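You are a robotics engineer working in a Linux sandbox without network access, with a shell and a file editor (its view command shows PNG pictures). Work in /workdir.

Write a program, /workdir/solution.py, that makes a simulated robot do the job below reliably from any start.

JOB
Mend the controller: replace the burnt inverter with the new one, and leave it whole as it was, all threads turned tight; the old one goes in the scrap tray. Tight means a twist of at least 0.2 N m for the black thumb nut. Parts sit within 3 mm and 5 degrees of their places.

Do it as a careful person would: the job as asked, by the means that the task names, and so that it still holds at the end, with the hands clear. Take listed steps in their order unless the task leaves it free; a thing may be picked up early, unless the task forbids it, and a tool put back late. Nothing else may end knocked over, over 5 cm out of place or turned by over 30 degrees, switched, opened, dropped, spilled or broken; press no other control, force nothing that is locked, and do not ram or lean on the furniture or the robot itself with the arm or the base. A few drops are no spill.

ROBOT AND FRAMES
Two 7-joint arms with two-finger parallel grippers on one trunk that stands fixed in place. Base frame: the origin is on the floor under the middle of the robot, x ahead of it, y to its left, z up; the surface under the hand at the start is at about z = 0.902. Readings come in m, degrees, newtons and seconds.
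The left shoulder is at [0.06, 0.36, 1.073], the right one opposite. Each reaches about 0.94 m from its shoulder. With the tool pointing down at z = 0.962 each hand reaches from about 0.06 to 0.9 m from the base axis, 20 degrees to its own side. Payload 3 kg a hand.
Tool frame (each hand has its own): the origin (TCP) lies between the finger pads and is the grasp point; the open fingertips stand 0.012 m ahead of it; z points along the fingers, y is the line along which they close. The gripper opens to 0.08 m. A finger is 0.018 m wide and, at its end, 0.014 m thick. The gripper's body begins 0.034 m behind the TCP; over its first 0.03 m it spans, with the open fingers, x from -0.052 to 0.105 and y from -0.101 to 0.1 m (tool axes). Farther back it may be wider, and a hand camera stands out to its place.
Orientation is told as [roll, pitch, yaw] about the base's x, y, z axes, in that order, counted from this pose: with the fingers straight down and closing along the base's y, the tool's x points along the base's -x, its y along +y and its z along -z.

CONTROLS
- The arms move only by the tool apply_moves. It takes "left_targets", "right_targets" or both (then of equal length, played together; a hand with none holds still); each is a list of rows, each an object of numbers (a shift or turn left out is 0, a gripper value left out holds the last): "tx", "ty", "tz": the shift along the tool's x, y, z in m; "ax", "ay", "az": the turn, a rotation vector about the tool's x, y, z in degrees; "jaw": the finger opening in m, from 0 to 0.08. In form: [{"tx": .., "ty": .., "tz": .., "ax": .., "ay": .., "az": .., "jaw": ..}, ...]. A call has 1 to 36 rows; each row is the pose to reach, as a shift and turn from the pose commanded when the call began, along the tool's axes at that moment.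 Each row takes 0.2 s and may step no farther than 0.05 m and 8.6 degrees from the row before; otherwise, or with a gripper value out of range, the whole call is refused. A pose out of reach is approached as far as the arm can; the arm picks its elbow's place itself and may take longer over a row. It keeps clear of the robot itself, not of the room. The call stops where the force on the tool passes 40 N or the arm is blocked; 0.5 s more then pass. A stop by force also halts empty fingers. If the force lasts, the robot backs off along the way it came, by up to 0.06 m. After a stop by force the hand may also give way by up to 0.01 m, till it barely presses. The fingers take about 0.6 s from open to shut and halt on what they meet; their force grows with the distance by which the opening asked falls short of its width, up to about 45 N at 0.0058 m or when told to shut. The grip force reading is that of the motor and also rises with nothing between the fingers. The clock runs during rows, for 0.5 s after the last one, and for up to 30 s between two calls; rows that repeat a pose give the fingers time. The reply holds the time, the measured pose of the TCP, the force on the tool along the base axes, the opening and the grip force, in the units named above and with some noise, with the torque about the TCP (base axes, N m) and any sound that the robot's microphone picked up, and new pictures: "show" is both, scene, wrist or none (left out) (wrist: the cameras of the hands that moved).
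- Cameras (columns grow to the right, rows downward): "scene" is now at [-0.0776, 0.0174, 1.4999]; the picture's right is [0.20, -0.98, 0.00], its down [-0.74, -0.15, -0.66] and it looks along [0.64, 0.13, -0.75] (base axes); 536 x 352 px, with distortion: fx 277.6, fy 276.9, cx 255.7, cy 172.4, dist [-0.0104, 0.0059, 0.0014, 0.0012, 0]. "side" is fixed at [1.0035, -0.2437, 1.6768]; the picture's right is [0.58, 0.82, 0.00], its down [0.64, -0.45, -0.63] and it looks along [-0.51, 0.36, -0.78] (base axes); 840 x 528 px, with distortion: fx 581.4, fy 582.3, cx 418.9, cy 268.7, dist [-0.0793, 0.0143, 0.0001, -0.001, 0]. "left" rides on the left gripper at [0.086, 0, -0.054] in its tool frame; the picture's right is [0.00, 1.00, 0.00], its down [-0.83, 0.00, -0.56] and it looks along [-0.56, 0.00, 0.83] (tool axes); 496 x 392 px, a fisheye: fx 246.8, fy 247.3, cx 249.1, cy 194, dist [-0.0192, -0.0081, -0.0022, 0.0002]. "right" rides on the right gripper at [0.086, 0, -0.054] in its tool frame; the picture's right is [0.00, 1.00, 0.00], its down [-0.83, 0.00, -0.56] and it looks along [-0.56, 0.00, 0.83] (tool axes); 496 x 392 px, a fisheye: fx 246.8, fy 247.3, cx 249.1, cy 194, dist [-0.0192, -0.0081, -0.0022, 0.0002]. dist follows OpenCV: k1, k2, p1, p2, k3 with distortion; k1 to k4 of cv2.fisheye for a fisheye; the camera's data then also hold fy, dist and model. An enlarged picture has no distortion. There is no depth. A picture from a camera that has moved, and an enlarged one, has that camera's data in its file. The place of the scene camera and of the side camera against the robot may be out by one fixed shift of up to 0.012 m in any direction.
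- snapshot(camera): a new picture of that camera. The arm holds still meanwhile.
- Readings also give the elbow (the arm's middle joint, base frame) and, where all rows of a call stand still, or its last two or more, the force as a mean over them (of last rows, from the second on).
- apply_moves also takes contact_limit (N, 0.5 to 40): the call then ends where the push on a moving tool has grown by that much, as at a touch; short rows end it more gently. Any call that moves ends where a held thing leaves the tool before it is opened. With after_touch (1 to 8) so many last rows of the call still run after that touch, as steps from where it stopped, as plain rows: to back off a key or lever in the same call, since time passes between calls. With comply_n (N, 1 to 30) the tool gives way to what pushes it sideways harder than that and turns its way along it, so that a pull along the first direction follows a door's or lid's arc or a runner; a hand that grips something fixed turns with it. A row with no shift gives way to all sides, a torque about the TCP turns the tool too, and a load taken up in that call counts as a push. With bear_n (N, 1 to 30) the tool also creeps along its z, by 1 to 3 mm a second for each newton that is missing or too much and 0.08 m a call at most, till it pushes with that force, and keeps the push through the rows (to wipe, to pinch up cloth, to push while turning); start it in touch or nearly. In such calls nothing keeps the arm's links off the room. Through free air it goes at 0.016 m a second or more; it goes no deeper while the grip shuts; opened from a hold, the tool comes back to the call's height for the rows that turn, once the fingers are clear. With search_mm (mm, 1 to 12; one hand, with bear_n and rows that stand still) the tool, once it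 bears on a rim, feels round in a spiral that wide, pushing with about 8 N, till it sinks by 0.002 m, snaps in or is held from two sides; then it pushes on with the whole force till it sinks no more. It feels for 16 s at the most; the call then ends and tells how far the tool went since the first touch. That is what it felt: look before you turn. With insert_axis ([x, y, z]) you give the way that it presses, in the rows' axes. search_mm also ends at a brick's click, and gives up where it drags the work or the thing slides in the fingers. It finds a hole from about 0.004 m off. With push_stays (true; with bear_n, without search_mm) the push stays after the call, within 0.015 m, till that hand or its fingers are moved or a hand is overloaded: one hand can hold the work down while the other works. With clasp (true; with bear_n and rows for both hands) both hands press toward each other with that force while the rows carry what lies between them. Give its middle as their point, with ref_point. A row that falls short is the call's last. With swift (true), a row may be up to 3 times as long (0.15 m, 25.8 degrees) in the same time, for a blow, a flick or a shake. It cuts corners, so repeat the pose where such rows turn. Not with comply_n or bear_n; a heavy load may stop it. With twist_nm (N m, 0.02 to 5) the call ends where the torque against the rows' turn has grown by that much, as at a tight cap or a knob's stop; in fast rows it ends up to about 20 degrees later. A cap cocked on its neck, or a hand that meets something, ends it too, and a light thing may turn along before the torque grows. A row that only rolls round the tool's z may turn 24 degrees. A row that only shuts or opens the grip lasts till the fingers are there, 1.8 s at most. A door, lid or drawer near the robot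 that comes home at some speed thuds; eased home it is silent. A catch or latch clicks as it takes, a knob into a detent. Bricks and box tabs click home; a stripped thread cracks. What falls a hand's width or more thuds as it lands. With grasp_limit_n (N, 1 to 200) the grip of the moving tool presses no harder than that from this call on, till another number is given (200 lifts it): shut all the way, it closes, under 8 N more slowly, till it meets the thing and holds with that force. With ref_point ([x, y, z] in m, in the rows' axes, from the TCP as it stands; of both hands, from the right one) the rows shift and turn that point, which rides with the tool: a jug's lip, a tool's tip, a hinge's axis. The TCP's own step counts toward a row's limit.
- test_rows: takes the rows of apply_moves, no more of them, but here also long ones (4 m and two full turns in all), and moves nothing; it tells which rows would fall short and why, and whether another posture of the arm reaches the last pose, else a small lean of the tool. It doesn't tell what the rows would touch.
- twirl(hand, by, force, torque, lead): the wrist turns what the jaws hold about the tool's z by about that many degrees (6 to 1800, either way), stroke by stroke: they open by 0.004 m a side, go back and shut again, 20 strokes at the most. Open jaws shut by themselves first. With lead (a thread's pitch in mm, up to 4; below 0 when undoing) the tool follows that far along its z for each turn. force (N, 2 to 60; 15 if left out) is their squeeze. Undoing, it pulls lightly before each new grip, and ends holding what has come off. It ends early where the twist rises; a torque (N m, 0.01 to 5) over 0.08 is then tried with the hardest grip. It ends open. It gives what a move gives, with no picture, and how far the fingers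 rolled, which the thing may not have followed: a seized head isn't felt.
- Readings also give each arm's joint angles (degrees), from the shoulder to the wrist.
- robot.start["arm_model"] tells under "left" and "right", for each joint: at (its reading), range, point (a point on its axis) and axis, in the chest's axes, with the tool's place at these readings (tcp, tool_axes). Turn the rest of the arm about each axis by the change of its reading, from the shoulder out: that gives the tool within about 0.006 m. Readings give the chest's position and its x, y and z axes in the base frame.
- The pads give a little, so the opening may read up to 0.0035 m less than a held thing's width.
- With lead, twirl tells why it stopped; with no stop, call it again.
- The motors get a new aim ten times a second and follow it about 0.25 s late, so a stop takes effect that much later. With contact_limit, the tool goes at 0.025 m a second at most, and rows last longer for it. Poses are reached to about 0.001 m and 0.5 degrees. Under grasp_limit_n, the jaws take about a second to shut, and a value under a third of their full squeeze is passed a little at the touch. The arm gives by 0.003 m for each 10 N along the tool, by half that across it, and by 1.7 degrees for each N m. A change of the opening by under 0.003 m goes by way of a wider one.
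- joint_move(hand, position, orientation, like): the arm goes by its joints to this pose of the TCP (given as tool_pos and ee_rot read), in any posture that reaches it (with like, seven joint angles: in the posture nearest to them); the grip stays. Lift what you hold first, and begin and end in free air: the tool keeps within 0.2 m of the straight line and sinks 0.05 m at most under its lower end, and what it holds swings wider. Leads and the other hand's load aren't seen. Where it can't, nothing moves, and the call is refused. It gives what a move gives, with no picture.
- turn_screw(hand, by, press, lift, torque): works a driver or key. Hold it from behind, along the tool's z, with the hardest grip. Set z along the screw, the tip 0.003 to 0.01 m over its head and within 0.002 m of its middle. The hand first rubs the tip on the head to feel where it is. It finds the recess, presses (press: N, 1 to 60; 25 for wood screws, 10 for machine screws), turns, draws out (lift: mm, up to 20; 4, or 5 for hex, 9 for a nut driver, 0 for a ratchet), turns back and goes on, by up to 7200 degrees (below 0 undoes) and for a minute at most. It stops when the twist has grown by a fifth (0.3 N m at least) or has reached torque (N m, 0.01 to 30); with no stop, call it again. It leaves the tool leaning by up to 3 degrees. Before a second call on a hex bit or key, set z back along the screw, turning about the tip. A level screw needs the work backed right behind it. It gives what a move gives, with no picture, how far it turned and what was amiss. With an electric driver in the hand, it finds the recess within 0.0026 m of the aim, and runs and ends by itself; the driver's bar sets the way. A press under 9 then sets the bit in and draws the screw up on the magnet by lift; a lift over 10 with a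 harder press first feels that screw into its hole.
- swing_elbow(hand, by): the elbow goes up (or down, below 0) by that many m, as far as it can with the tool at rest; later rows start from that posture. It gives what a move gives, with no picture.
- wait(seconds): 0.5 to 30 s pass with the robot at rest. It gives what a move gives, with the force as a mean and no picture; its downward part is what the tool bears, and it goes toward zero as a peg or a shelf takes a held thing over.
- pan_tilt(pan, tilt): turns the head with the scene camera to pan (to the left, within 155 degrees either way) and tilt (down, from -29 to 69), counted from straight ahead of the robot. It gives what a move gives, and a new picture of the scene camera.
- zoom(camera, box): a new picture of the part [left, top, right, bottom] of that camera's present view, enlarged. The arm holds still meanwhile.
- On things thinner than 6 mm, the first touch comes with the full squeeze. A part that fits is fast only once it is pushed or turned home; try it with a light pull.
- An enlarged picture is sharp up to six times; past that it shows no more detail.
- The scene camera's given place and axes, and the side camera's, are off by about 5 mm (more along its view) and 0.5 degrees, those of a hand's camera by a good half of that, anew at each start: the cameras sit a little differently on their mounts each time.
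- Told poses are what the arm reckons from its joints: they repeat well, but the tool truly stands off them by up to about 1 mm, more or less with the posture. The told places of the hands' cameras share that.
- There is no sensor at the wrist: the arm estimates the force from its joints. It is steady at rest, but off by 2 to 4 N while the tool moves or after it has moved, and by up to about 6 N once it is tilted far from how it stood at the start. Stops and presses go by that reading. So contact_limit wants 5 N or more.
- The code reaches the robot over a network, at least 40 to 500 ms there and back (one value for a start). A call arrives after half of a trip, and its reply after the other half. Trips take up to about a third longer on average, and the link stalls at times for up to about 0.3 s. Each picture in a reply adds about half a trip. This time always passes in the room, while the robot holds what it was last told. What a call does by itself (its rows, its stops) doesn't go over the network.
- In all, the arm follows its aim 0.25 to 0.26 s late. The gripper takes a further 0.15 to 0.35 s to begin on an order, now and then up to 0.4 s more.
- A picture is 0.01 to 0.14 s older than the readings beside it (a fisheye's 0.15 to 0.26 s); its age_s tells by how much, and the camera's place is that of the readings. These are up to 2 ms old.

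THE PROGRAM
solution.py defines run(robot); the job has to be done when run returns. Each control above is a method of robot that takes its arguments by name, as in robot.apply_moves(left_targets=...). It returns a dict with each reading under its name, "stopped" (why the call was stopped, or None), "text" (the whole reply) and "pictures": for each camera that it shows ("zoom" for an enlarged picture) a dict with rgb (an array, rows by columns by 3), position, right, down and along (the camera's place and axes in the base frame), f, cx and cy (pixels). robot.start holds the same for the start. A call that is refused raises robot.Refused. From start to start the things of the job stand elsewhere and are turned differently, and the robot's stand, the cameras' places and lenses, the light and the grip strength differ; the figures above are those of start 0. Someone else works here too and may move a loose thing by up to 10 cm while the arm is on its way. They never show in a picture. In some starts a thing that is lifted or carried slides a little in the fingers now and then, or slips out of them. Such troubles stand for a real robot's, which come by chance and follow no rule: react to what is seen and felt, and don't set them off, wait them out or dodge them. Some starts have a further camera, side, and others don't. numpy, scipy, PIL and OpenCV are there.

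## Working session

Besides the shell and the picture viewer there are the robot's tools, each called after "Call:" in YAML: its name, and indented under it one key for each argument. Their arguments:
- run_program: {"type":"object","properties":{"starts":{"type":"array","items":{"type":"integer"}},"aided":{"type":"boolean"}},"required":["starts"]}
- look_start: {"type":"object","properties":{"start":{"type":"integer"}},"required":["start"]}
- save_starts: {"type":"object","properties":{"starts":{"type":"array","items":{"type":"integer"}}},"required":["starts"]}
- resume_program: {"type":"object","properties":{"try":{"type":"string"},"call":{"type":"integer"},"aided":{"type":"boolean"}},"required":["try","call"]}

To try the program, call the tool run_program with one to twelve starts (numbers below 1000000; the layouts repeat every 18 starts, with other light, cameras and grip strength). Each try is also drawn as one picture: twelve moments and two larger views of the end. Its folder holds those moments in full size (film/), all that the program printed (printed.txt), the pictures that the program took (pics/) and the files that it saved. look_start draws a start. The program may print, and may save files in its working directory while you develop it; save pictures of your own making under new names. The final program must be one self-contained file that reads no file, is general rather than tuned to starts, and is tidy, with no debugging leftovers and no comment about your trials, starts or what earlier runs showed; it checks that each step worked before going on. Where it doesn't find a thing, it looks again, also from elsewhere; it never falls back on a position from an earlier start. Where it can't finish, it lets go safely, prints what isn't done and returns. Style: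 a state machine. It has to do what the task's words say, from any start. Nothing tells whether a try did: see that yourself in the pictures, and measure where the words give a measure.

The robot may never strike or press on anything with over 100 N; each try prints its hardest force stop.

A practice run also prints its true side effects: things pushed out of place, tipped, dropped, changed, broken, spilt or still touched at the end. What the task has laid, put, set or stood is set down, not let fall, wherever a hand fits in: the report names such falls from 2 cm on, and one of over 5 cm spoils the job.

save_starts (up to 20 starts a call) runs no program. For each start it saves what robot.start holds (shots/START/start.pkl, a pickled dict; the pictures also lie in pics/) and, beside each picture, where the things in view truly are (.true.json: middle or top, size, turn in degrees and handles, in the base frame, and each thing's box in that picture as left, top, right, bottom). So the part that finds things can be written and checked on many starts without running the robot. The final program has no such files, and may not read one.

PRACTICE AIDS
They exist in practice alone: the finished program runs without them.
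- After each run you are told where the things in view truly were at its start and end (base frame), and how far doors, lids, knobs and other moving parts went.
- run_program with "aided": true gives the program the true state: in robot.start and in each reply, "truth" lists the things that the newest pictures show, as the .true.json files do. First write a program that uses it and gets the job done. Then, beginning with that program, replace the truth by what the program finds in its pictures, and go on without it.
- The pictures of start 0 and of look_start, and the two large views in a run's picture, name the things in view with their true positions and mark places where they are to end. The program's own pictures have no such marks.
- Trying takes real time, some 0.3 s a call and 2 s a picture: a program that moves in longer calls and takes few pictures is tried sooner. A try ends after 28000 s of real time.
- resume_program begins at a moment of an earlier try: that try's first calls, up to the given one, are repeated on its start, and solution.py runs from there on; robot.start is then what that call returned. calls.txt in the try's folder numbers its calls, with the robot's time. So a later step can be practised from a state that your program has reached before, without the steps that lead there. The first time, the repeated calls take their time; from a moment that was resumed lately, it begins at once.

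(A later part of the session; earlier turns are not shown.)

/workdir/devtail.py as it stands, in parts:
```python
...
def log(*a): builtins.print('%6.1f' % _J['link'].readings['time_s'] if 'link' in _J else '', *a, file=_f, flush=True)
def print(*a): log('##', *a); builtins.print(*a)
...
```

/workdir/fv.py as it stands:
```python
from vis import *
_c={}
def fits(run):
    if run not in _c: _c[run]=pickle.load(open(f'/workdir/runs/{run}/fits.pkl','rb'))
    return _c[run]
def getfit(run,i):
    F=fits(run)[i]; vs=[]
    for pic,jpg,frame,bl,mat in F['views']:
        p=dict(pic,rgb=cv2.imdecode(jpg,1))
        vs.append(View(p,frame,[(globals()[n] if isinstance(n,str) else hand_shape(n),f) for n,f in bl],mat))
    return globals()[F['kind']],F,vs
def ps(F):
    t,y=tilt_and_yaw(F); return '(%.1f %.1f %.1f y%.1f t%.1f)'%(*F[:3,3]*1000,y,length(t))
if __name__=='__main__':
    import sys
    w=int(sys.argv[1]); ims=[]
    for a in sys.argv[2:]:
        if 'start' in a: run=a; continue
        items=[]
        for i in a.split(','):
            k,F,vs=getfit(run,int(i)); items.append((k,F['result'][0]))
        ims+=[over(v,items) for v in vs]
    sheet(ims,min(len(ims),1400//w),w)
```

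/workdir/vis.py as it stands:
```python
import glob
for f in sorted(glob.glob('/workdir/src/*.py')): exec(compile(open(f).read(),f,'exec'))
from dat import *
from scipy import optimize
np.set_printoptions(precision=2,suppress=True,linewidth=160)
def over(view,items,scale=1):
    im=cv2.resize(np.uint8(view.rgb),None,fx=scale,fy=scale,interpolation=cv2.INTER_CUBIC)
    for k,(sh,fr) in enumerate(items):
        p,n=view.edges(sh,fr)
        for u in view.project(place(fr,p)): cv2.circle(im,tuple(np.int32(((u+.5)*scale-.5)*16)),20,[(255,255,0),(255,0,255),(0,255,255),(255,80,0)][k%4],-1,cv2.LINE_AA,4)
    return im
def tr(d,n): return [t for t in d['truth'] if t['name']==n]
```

```bash
cd /workdir && awk '$1>=1226' runs/059_start377/log.txt | grep -v -E "COVER|NUT|TRAY|HOLDER|BASE|calib" | cut -c1-150 | grep -v "travel r"; export OMP_NUM_THREADS=1; python3 fv.py 340 059_start377 48 53 57 105; python3 - <<'E'
import re,glob,collections,numpy as np
# likeness of verified (aided) good fits, by kind
L=collections.defaultdict(list)
for f in glob.glob('runs/0[23]*/log.txt'):
    if f[5:8]<'024': continue
    for l in open(f):
        m=re.search(r'fit#\d+ (\w+) n(\d+) v2 \(([-\d. ]+) y.*like ([\d.]+) err \[([^\]]+)\]',l)
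        if m and m[2]=='7':
            e=np.array(m[5].split(),float)
            if np.linalg.norm(e)<2.5: L[m[1],float(m[3].split()[2])>940].append(float(m[4]))
for k,v in L.items(): print(k,len(v),np.percentile(v,[0,2,10,50]).round(2))
E
```

```text
1226.5   seize l (793.4 252.6 918.5 y-72.9 t21.5) q[-17  43  28  88   2  44 -71] w37.4 F[ 0.4 -0.5  0.7]
1232.0   travel l (626.2 253.0 1027.1 y-120.1 t20.1) q[ -35   16   44  110    9   67 -116] w37.4 F[ 0.9 -0.3  1.2]
1232.0    fit#122 MODULE n6 v1 (11.6 -0.0 6.6 y-0.5 t72.3) like 0.67 
1232.0   load True [11.62 -0.02  6.59] (630.5 260.5 1016.9 y-120.3 t87.6) 
1235.6    stop: stopped in row 12 (left hand): the held thing left the tool; the commanded pose is now the
1235.6   MET l (625.9 252.9 978.7 y-120.1 t18.8) q[ -33   19   42  113    6   59 -115] w0.0 F[0.2 0.  1.1] M [-0.02 -0.14  0.02] elbow [0.23 0.4  1.35
1235.6 ## plug the new inverter in: the new inverter slipped out of the fingers
1235.6 STATE clear the hands and look again cpu 352
1240.6   let_go l (628.9 258.7 1025.9 y-120.2 t18.8) q[ -34   16   43  110    8   66 -116] w12.9 F[0.7 0.1 1.7]
1247.2   elbow left [0.001, 0.326, 1.3931] [-15.3, -25.9, 12.0, 122.2, 5.4, 83.1, -50.0]
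1251.0   travel l (760.0 209.5 1201.1 y-125.2 t14.9) q[   2   31   21   60  -25   88 -104] w79.6 F[ 0.3 -0.7  1.2]
1258.2   travel l (560.1 259.7 1221.9 y-79.9 t10.1) q[ -5  -7  18 104  -7  87 -66] w79.6 F[-0.6  0.4  2. ]
1284.1   travel l (820.4 244.9 1064.6 y-29.8 t14.8) q[ -3  34  15  75  -4  57 -20] w79.6 F[-1.  -1.2  2. ]
1285.8   travel l (760.3 279.5 1044.3 y-30.1 t15.1) q[ -8  23  16  97   0  48 -25] w79.6 F[0.6 0.8 1.8]
1285.8    fit#127 MODULE n7 v2 (800.9 270.3 911.0 y-74.5 t88.3) like 0.00 
1285.8    fit#128 MODULE n1 v2 (801.8 270.2 911.2 y-73.9 t86.7) like 0.00 
1296.8    fit#129 MODULE n7 v2 (670.7 -33.3 946.6 y-43.8 t0.0) like 0.21 
1296.8    fit#130 MODULE n31 v2 (674.8 -30.0 947.0 y-42.9 t14.8) like 0.26 
1296.8    fit#131 MODULE n31 v2 (674.8 -30.0 947.0 y-42.9 t14.8) like 0.27 
1316.3   travel l (604.9 219.4 1053.1 y-60.4 t0.3) q[ -7   4  22 117  -2  60 -44] w79.6 F[-1.2 -0.1  0.9]
1318.0   travel l (569.9 279.8 1032.8 y-60.0 t0.2) q[-10  -3  19 128   1  55 -52] w79.6 F[ 0.4 -1.5  0.6]
1333.7   travel l (736.1 129.4 1087.1 y-59.7 t0.1) q[  2  33  24  72 -13  78 -34] w79.6 F[-1.4 -0.3  2.2]
1335.6   travel l (699.6 190.3 1065.6 y-59.9 t0.4) q[ -6  22  24  92  -9  68 -40] w79.6 F[ 0.7 -1.4  2.3]
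1339.4 STATE plug the new inverter in cpu 373
1344.4   travel l (741.9 -32.1 1054.5 y-42.9 t14.9) q[ 20  50  27  49 -35  81  -1] w79.6 F[-1.5 -1.2  2.2]
1346.1   travel l (671.5 -32.9 1036.9 y-42.9 t14.8) q[ 13  36  32  78 -35  71   8] w79.6 F[-1.3 -1.3  1.3]
1346.1    fit#138 MODULE n7 v2 (663.6 -33.4 941.6 y-36.1 t14.8) like 0.07 
1346.1    fit#139 MODULE n1 v2 (661.5 -31.3 946.1 y-36.7 t14.8) like 0.05 
1346.1 ## plug the new inverter in: the new inverter is not where it was
1351.1   let_go l (667.6 -36.5 1056.3 y-42.9 t14.8) q[ 14  35  32  76 -34  73   8] w79.6 F[-1.  -0.5  1.3]
1354.2 ## Not done: plug the new inverter in; put the cover on; do the nuts up tight; leave the controller in its place
1354.2 END cpu 375
('COVER', True) 167 [0.44 0.52 0.58 0.68]
('NUT', True) 90 [0.45 0.51 0.58 0.67]
('NUT', False) 164 [0.43 0.48 0.52 0.62]
('COVER', False) 56 [0.65 0.66 0.69 0.77]
('BASE', False) 122 [0.1  0.12 0.44 0.68]
('TRAY', False) 65 [0.59 0.61 0.68 0.75]
('BURNT', False) 22 [0.43 0.44 0.46 0.52]
('MODULE', False) 72 [0.33 0.42 0.52 0.6 ]
('MODULE', True) 13 [0.44 0.45 0.48 0.55]
('HOLDER', False) 44 [0.51 0.56 0.6  0.64]
('BURNT', True) 1 [0.52 0.52 0.52 0.52]
```

View /workdir/v/m.png

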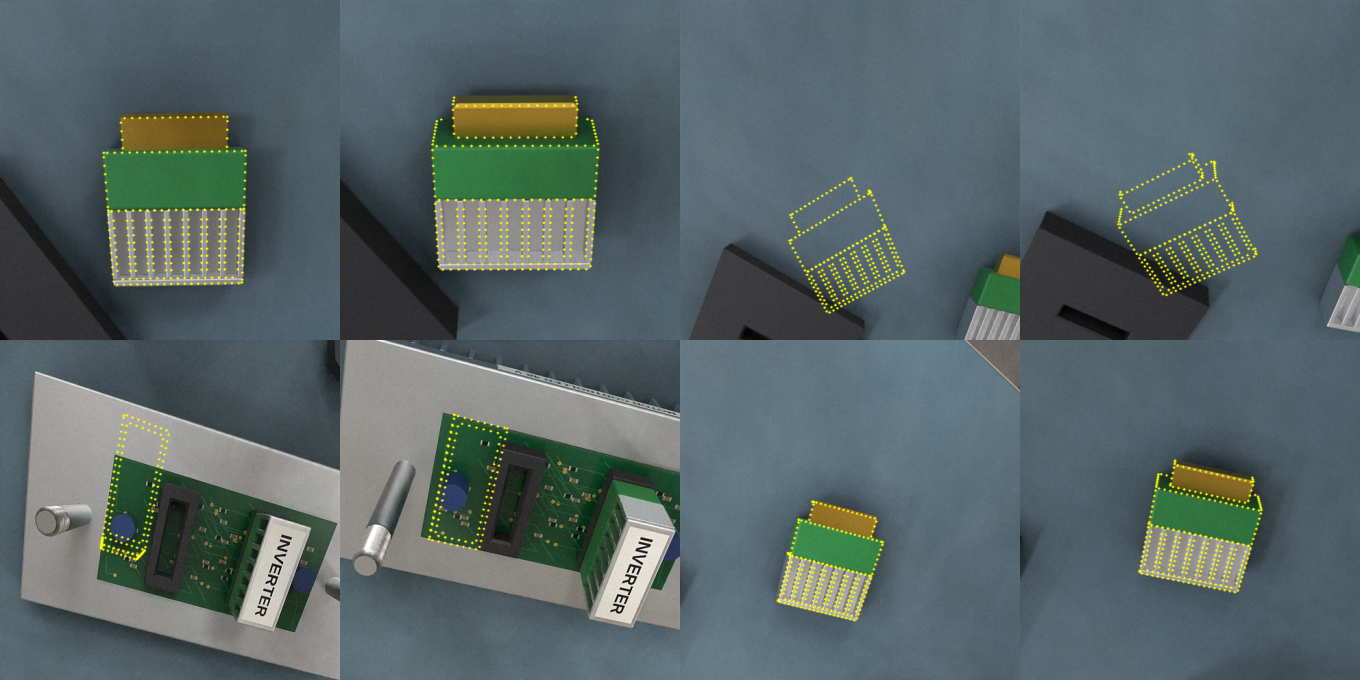

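```bash
cd /workdir && ls && wc -l src/* && cat src/e_work.py
```

```text
brk.py
build.sh
cal0.py
cal1.py
cal2.py
cal3.py
cal4.py
cal5.py
col.py
dat.py
dev.py
devtail.py
e1.py
e2.py
e3.py
e4.py
e5.py
ed.py
final_037.py
final_050.py
final_057.py
final_058.py
fv.py
inj.py
lg.sh
lib0.py
lk.py
log.txt
m338.png
m339.png
m339b.png
m340.png
m377.png
mkres.py
mock.py
mont.py
pics
probe.py
refit.py
res.py
res274.py
res326.py
res377.py
reshead.py
runs
shots
solution.py
spill.pkl
src
src_020
src_021
src_022
src_024
src_029
src_033
src_034
src_037
src_045
src_050
src_056
src_057
src_058
start0
summ.py
t1.py
t10.py
t11.py
t12.py
t13.py
t14.py
t15.py
t16.py
t17.py
t18.py
t19.py
t2.py
t20.py
t21.py
t22.py
t23.py
t24.py
t25.py
t26.py
t27.py
t28.py
t28_a.txt
t28_b.txt
t29.py
t3.py
t30.py
t31.py
t32.py
t33.py
t34.py
t35.py
t36.py
t37.py
t38.py
t39.py
t4.py
t40.py
t41.py
t42.py
t43.py
t44.py
t45.py
t46.py
t5.py
t6.py
t7.py
t8.py
t9.py
t_find.py
top.py
top0.py
v
vis.py
  102 src/a_geom.py
   90 src/b1_shape.py
  130 src/b2_parts.py
  192 src/c1_see.py
  194 src/c2_bench.py
  336 src/d_arm.py
  292 src/e_work.py
  536 src/f_job.py
 1872 total
# ---------------------------------------------------------------- finding and moving things

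Plan = collections.namedtuple("Plan", "cost arm grip goal")


def joined(starts, ends):
    """The easiest of the end plans whose arm and grip a start plan shares, or None."""
    costs = {(plan.arm, id(plan.grip)): plan.cost for plan in starts}
    plans = [plan._replace(cost=plan.cost + costs[key]) for plan in ends if (key := (plan.arm, id(plan.grip))) in costs]
    return min(plans, key=lambda plan: plan.cost, default=None)


class Planner:
    """Chooses the arm and the grip with which one thing gets from pose to pose."""

    def __init__(self, bench, thing, choices):
        self.bench, self.thing, self.choices = bench, thing, list(choices)
        self.others, self.obstacles = bench.solids(but=[thing]), bench.obstacles(but=[thing])

    def strain(self, arm, grip, frame):
        kind, tool = self.thing.kind, frame @ grip.frame
        strain = arm.strain(tool, tool[2, 3] - kind.bottom(frame), [*self.others, (kind, frame)])
        failures = self.bench.failures_near(tool)
        return strain + 2 * failures if failures <= 1 or self.thing.seated else np.inf

    def has_room(self, plan):
        return plan.arm.has_room(plan.goal @ plan.grip.frame, self.thing.opening_for(plan.grip), self.obstacles,
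                                 berth=BERTH * (1 - self.thing.cramped ** 2))

    def holds(self, frame, arriving=False):
        """The ways to take the thing from a pose, or to leave it there, the easiest first."""
        plans = [Plan(grip.cost + self.strain(arm, grip, goal), arm, grip, goal) for arm, grip in self.choices
                 if (goal := frame @ grip.askew if arriving else frame)[2, :3] @ grip.frame[:3, 2] < -0.4]
        return sorted((plan for plan in plans if plan.cost < np.inf and self.has_room(plan)),
                      key=lambda plan: plan.cost)

    def carry(self, holds, goals):
        """The easiest of the holds that also works at one of the goals, or None."""
        plans = [Plan(cost + self.strain(arm, grip, goal) + angle_between(start, goal) / 300, arm, grip, goal)
                 for cost, arm, grip, start in holds for goal in goals]
        plans = sorted((plan for plan in plans if plan.cost < np.inf), key=lambda plan: plan.cost)
        return next(filter(self.has_room, plans), None)

    def detour(self, holds, goals):
        """A plan that sets the thing down on the shortest way to a grip that suits a goal, or None.

        Without goals, the aim is to have it upright.
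        """
        kind, arms, near = self.thing.kind, {plan.arm for plan in holds}, np.array([0.6, self.thing.at[1] / 2, 0])
        goals = goals or next(self.bench.free_places(self.thing, kind.rests[:1], arms, near), [])[::3]
        last_holds = [plan for goal in goals[:4] for plan in self.holds(goal) if not plan.grip.blind]
        stops = []
        holds_at = functools.cache(lambda index, arriving: self.holds(stops[index], arriving))
        for rests, regrips in ((kind.rests[:1], 1), (kind.rests[1:], 3)):
            places = self.bench.free_places(self.thing, rests, arms, near, spacing=0.06)
            stops += [stop for poses in itertools.islice(places, 6) for stop in poses]
            onward = last_holds
            for _ in range(regrips):
                onward = [plan._replace(cost=plan.cost + way_on.cost) for index in range(len(stops))
                          if (way_on := joined(holds_at(index, False), onward)) for plan in holds_at(index, True)]
                if plan := joined(holds, onward):
                    return plan
        return self.aside(holds, kind.rests, near)

    def aside(self, holds, rests, near, shun=()):
        """A plan that sets the thing down on a bare spot, or None."""
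        holds = [plan for plan in holds if any((rest @ plan.grip.frame)[2, 2] < -0.45 for rest in rests)][:24]
        places = self.bench.free_places(self.thing, rests, {plan.arm for plan in holds}, near, shun)
        return next(filter(None, (self.carry(holds, poses) for poses in places)), None) if holds else None


class Worker:
    """Looks for things, takes them and sets them down."""

    LOOKOUTS = [((0.76, 0.21, 0.30), -125, 15), ((0.56, 0.26, 0.32), -80, 10),      # for the left hand
                ((0.70, 0.17, 0.22), -90, 5), ((0.58, 0.20, 0.22), -10, 25), ((0.80, 0.20, 0.22), -170, 30)]

    def __init__(self, robot, things):
        link, self.bench = Link(robot), Bench(things)
        self.arms = [Arm(link, name, self.bench) for name in ("left", "right")]
        self.lettering = None

    def other(self, arm):
        return self.arms[arm is self.arms[0]]

    def handiest(self, at):
        return min(self.arms, key=lambda arm: length(at - arm.shoulder))

    def survey(self, needed, also=()):
        """Charts the bench from above, and finds the things anew, from more places if need be."""
        views, missing = [], [*needed, *also]
        for lookouts in (self.LOOKOUTS[:2], self.LOOKOUTS[2:]):
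            if set(missing) & set(needed):
                views += [self.look_down(arm, *lookout) for lookout in lookouts for arm in self.arms]
                missing = [thing for thing in missing if not self.confirm(thing)]
                self.bench.chart(views)
                missing = [thing for thing in missing if not self.find(thing, views)]
                for arm in self.arms:
                    arm.park()
        self.bench.chart(views)

    def look_down(self, arm, at, yaw, lean):
        if arm.width < 0.075:
            arm.jaws(0.08)
        arm.travel(tool_pose(np.multiply(at, (1, arm.side, 1)) + UP * Bench.HEIGHT, arm.side * yaw, lean))
        arm.calibrate()
        view = arm.snapshot()
        arm.mat = view.mat = self.bench.mat_colour(view)
        return view

    def confirm(self, thing):
        """Looks whether a thing is where it was last known, or back on its seat."""
        thing.forget()
        may_be_home = thing.seat is not None and thing.carrier.known
        for guess in thing.last_poses + ([thing.home] if may_be_home else []):
            if self.refit(thing, guess, self.inspect(thing, guess[:3, 3]), 5):
                return True
        return False

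    def find(self, thing, views):
        """Looks for a thing all over the bench. Its ends look alike, so the lesser turn is assumed."""
        best, most = None, DOUBTFUL
        for spot in self.bench.sightings(thing, views, 8):
            close = self.inspect(thing, thing.resting(np.eye(4), spot, 0)[:3, 3])
            for rest in thing.rests:
                guesses = [thing.resting(rest, spot, yaw) for yaw in range(0, 180, 20)]
                frame, alike = self.fit(thing, guesses, close, 8)
                alike *= self.bench.stands_out(thing.kind, frame, close)
                if alike > most:
                    best, most = frame, alike
            if most > PLAIN:
                break
        if best is not None:
            last = thing.last_poses[0] if thing.last_poses else best
            thing.pose = min(best, best @ HALF_TURN, key=functools.partial(angle_between, last))
        return best is not None

    def inspect(self, thing, centre):
        """Close views of a spot where a thing may be; none if no arm gets there."""
        arm = self.handiest(centre)
        tool = arm.viewpoint(centre, thing.kind.radius)
        if arm.strain(tool) == np.inf:
            return []
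        self.other(arm).park()
        return self.close_views(arm, tool, centre, thing.kind.radius + 25 * MM, [thing])

    def fit(self, thing, guesses, views, doubt):
        """The thing's best pose within some mm of a guess, and its likeness. A loose part may lean."""
        kind = thing.kind
        swing = np.degrees(MM / kind.radius)
        frame, alike = best_fit(kind, guesses, views, (doubt, doubt, 2, 0, 0, min(12, doubt * swing)))
        dice = np.random.default_rng(0)
        while kind.grips and not thing.seated:
            scatter = [0.08 * kind.radius] * 3 + [8 + 6 * swing] * 2 + [swing]
            changes = dice.normal(0, scatter, (30 if 0.1 < alike < PLAIN else 0, 6))
            tilted, more_alike = best_fit(kind, [nudged(frame, change) for change in (STILL, *changes)], views,
                                          (3, 3, 5, 3 + 2 * swing, 3 + 2 * swing, 2 * swing))
            if more_alike <= 1.2 * alike:
                break
            frame, alike = tilted, more_alike
        if kind is NUT and abs(frame[2, 2]) < 0.7:      # on its rim it has a flat on top, and all are alike
            frame = frame @ level((0, 0, 0), heading(frame[2]) - FLATS[0])
        sunk = max(0.0, Bench.HEIGHT - 1.5 * MM + kind.hang(frame) - frame[2, 3])
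        return shifted(frame, UP * sunk), alike * (1 - sunk / (7 * MM)) * self.bench.admits(thing, frame)

    def refit(self, thing, guess, views, doubt):
        """Takes the thing's pose from the views and gives its likeness, or 0 if it is not near the guess."""
        frame, alike = self.fit(thing, around(guess, 2.5 * doubt * MM), views, doubt)
        if alike < thing.kind.likeness:
            return 0.0
        thing.pose = frame
        return alike

    def close_views(self, arm, tool, centre, radius, but):
        """Views of a ball from two places; the hand ends above the given pose."""
        hover = arm.raised(tool, arm.hang(tool) + 10 * MM)
        other = self.other(arm)
        asides = [shifted(hover, level((0, 0, 0), way)[:3, :3] @ (0.07, 0, 0.02)) for way in range(0, 360, 30)]
        asides.sort(key=lambda aside: length(((aside @ arm.mount)[:3, 3] - centre)[:2]))
        asides = (aside for aside in asides
                  if arm.strain(aside) < np.inf and arm.gap_to(other, aside) > Arm.GAP + 0.02
                  and arm.has_room(aside, arm.width, self.bench.obstacles(), other.solids(other.pose)))
        views = []
        for stop in (*itertools.islice(asides, 1), hover):
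            arm.travel(stop)
            views += arm.zoom(centre, radius, self.bench.solids(but))
        return views

    def locate(self, arm, thing, tool):
        """Measures a thing's pose closely, twice if in doubt; the hand ends above the given pose."""
        for _ in range(2):
            views = self.close_views(arm, tool, thing.at, thing.kind.radius + 10 * MM, [thing])
            alike = self.refit(thing, thing.pose, views, 3)
            if not alike:
                raise Trouble(f"the {thing.name} is not where it was")
            if alike > PLAIN:
                break
        if thing.kind.flip is not None and not thing.seated:
            flipped, as_alike = self.fit(thing, [thing.pose @ thing.kind.flip], views, 3)
            if as_alike > 1.1 * alike:
                thing.pose = flipped
        if thing.kind is MODULE and not thing.seated and thing.upright:
            if not reads_same_way(label_patch(views[0], thing.pose), self.lettering):
                thing.pose = thing.pose @ HALF_TURN
        return views

    def reach_round(self, arm, tool, opening):
        """Brings the open fingers from above to a grasp pose."""
        if abs(arm.width - opening) > 1.5 * MM:
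            arm.jaws(opening)
        before = tool @ pose((0, 0, -20 * MM))
        arm.travel(before)
        arm.lower(before, tool)
        arm.settle(tool)

    def grasp(self, arm, thing, grip):
        tool = thing.pose @ grip.frame
        try:
            self.reach_round(arm, tool, thing.opening_for(grip))
            arm.seize(thing, grip)
        except Trouble:
            self.bench.failed_grasps.append(tool)
            raise

    def planner(self, thing):
        return Planner(self.bench, thing, itertools.product(self.arms, thing.kind.grips))

    def plan_take(self, thing, arms, goals, shun):
        """A plan for one of these arms, and whether it leads straight to a goal."""
        planner = self.planner(thing)
        holds = [plan for plan in planner.holds(thing.pose) if plan.arm in arms]
        if goals:
            plan = planner.carry([plan for plan in holds if not plan.grip.blind], goals)
        else:
            plan = planner.aside(holds, thing.kind.rests[:1], thing.at, shun)
        return (plan, True) if plan else (planner.detour(holds, goals) if holds else None, False)

    def take(self, thing, goals=(), shun=()):
        """Grips a thing in a way that suits one of the goals, or a bare spot; gives the arm and the goal.

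        Where no grip suits both ends, the thing is set down and gripped anew on the way.
        """
        for _ in range(14):
            plan, _ = self.plan_take(thing, self.arms, goals, shun)
            if not plan:
                self.make_room(thing)
                continue
            arm = plan.arm
            self.other(arm).park()
            self.locate(arm, thing, thing.pose @ plan.grip.frame)
            plan, direct = self.plan_take(thing, [arm], goals, shun)
            if plan:
                self.grasp(arm, thing, plan.grip)
                if direct:
                    return arm, plan.goal
                self.set_down(arm, plan.goal)
                thing.pose = plan.goal @ inverse(plan.grip.askew)
        raise Trouble(f"the {thing.name} cannot be gripped as it must be")

    def make_room(self, thing):
        """A hand that finds no room may feel its way closer, and lower: the chart makes clutter too tall."""
        thing.cramped = min(1.0, thing.cramped + 1 / 3)
        near = length((self.bench.clutter - thing.at)[:, :2]) < 0.15
        self.bench.clutter[near, 2] -= 6 * MM

    def set_down(self, arm, goal):
        arm.travel(goal @ inverse(arm.load_pose))
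        arm.measure_load(arm.load.kind.likeness)
        tool = goal @ inverse(arm.load_pose)
        arm.lower(shifted(tool, UP * 7 * MM))
        arm.move(shifted(tool, -UP * 4 * MM), step=MM, touch=5)
        arm.let_go()

    def relocate(self, thing, goals=(), shun=()):
        arm, goal = self.take(thing, goals, shun)
        self.set_down(arm, goal)
        self.locate(arm, thing, arm.pose)

    def put_aside(self, arm, shun=()):
        """Sets the load down on a bare spot, upright if the grip allows."""
        thing, frame = arm.load, arm.pose @ arm.load_pose
        holds = [Plan(0, arm, Grip(inverse(arm.load_pose), arm.width), frame)]
        planner = Planner(self.bench, thing, [])
        near = frame[:3, 3] + 0.15 * (arm.shoulder - frame[:3, 3])
        plan = (planner.aside(holds, thing.kind.rests[:1], near, shun)
                or planner.aside(holds, thing.kind.rests, near, shun))
        if not plan:
            raise Trouble(f"there is no room to set the {thing.name} down")
        self.set_down(arm, plan.goal)
        self.locate(arm, thing, arm.pose)
```

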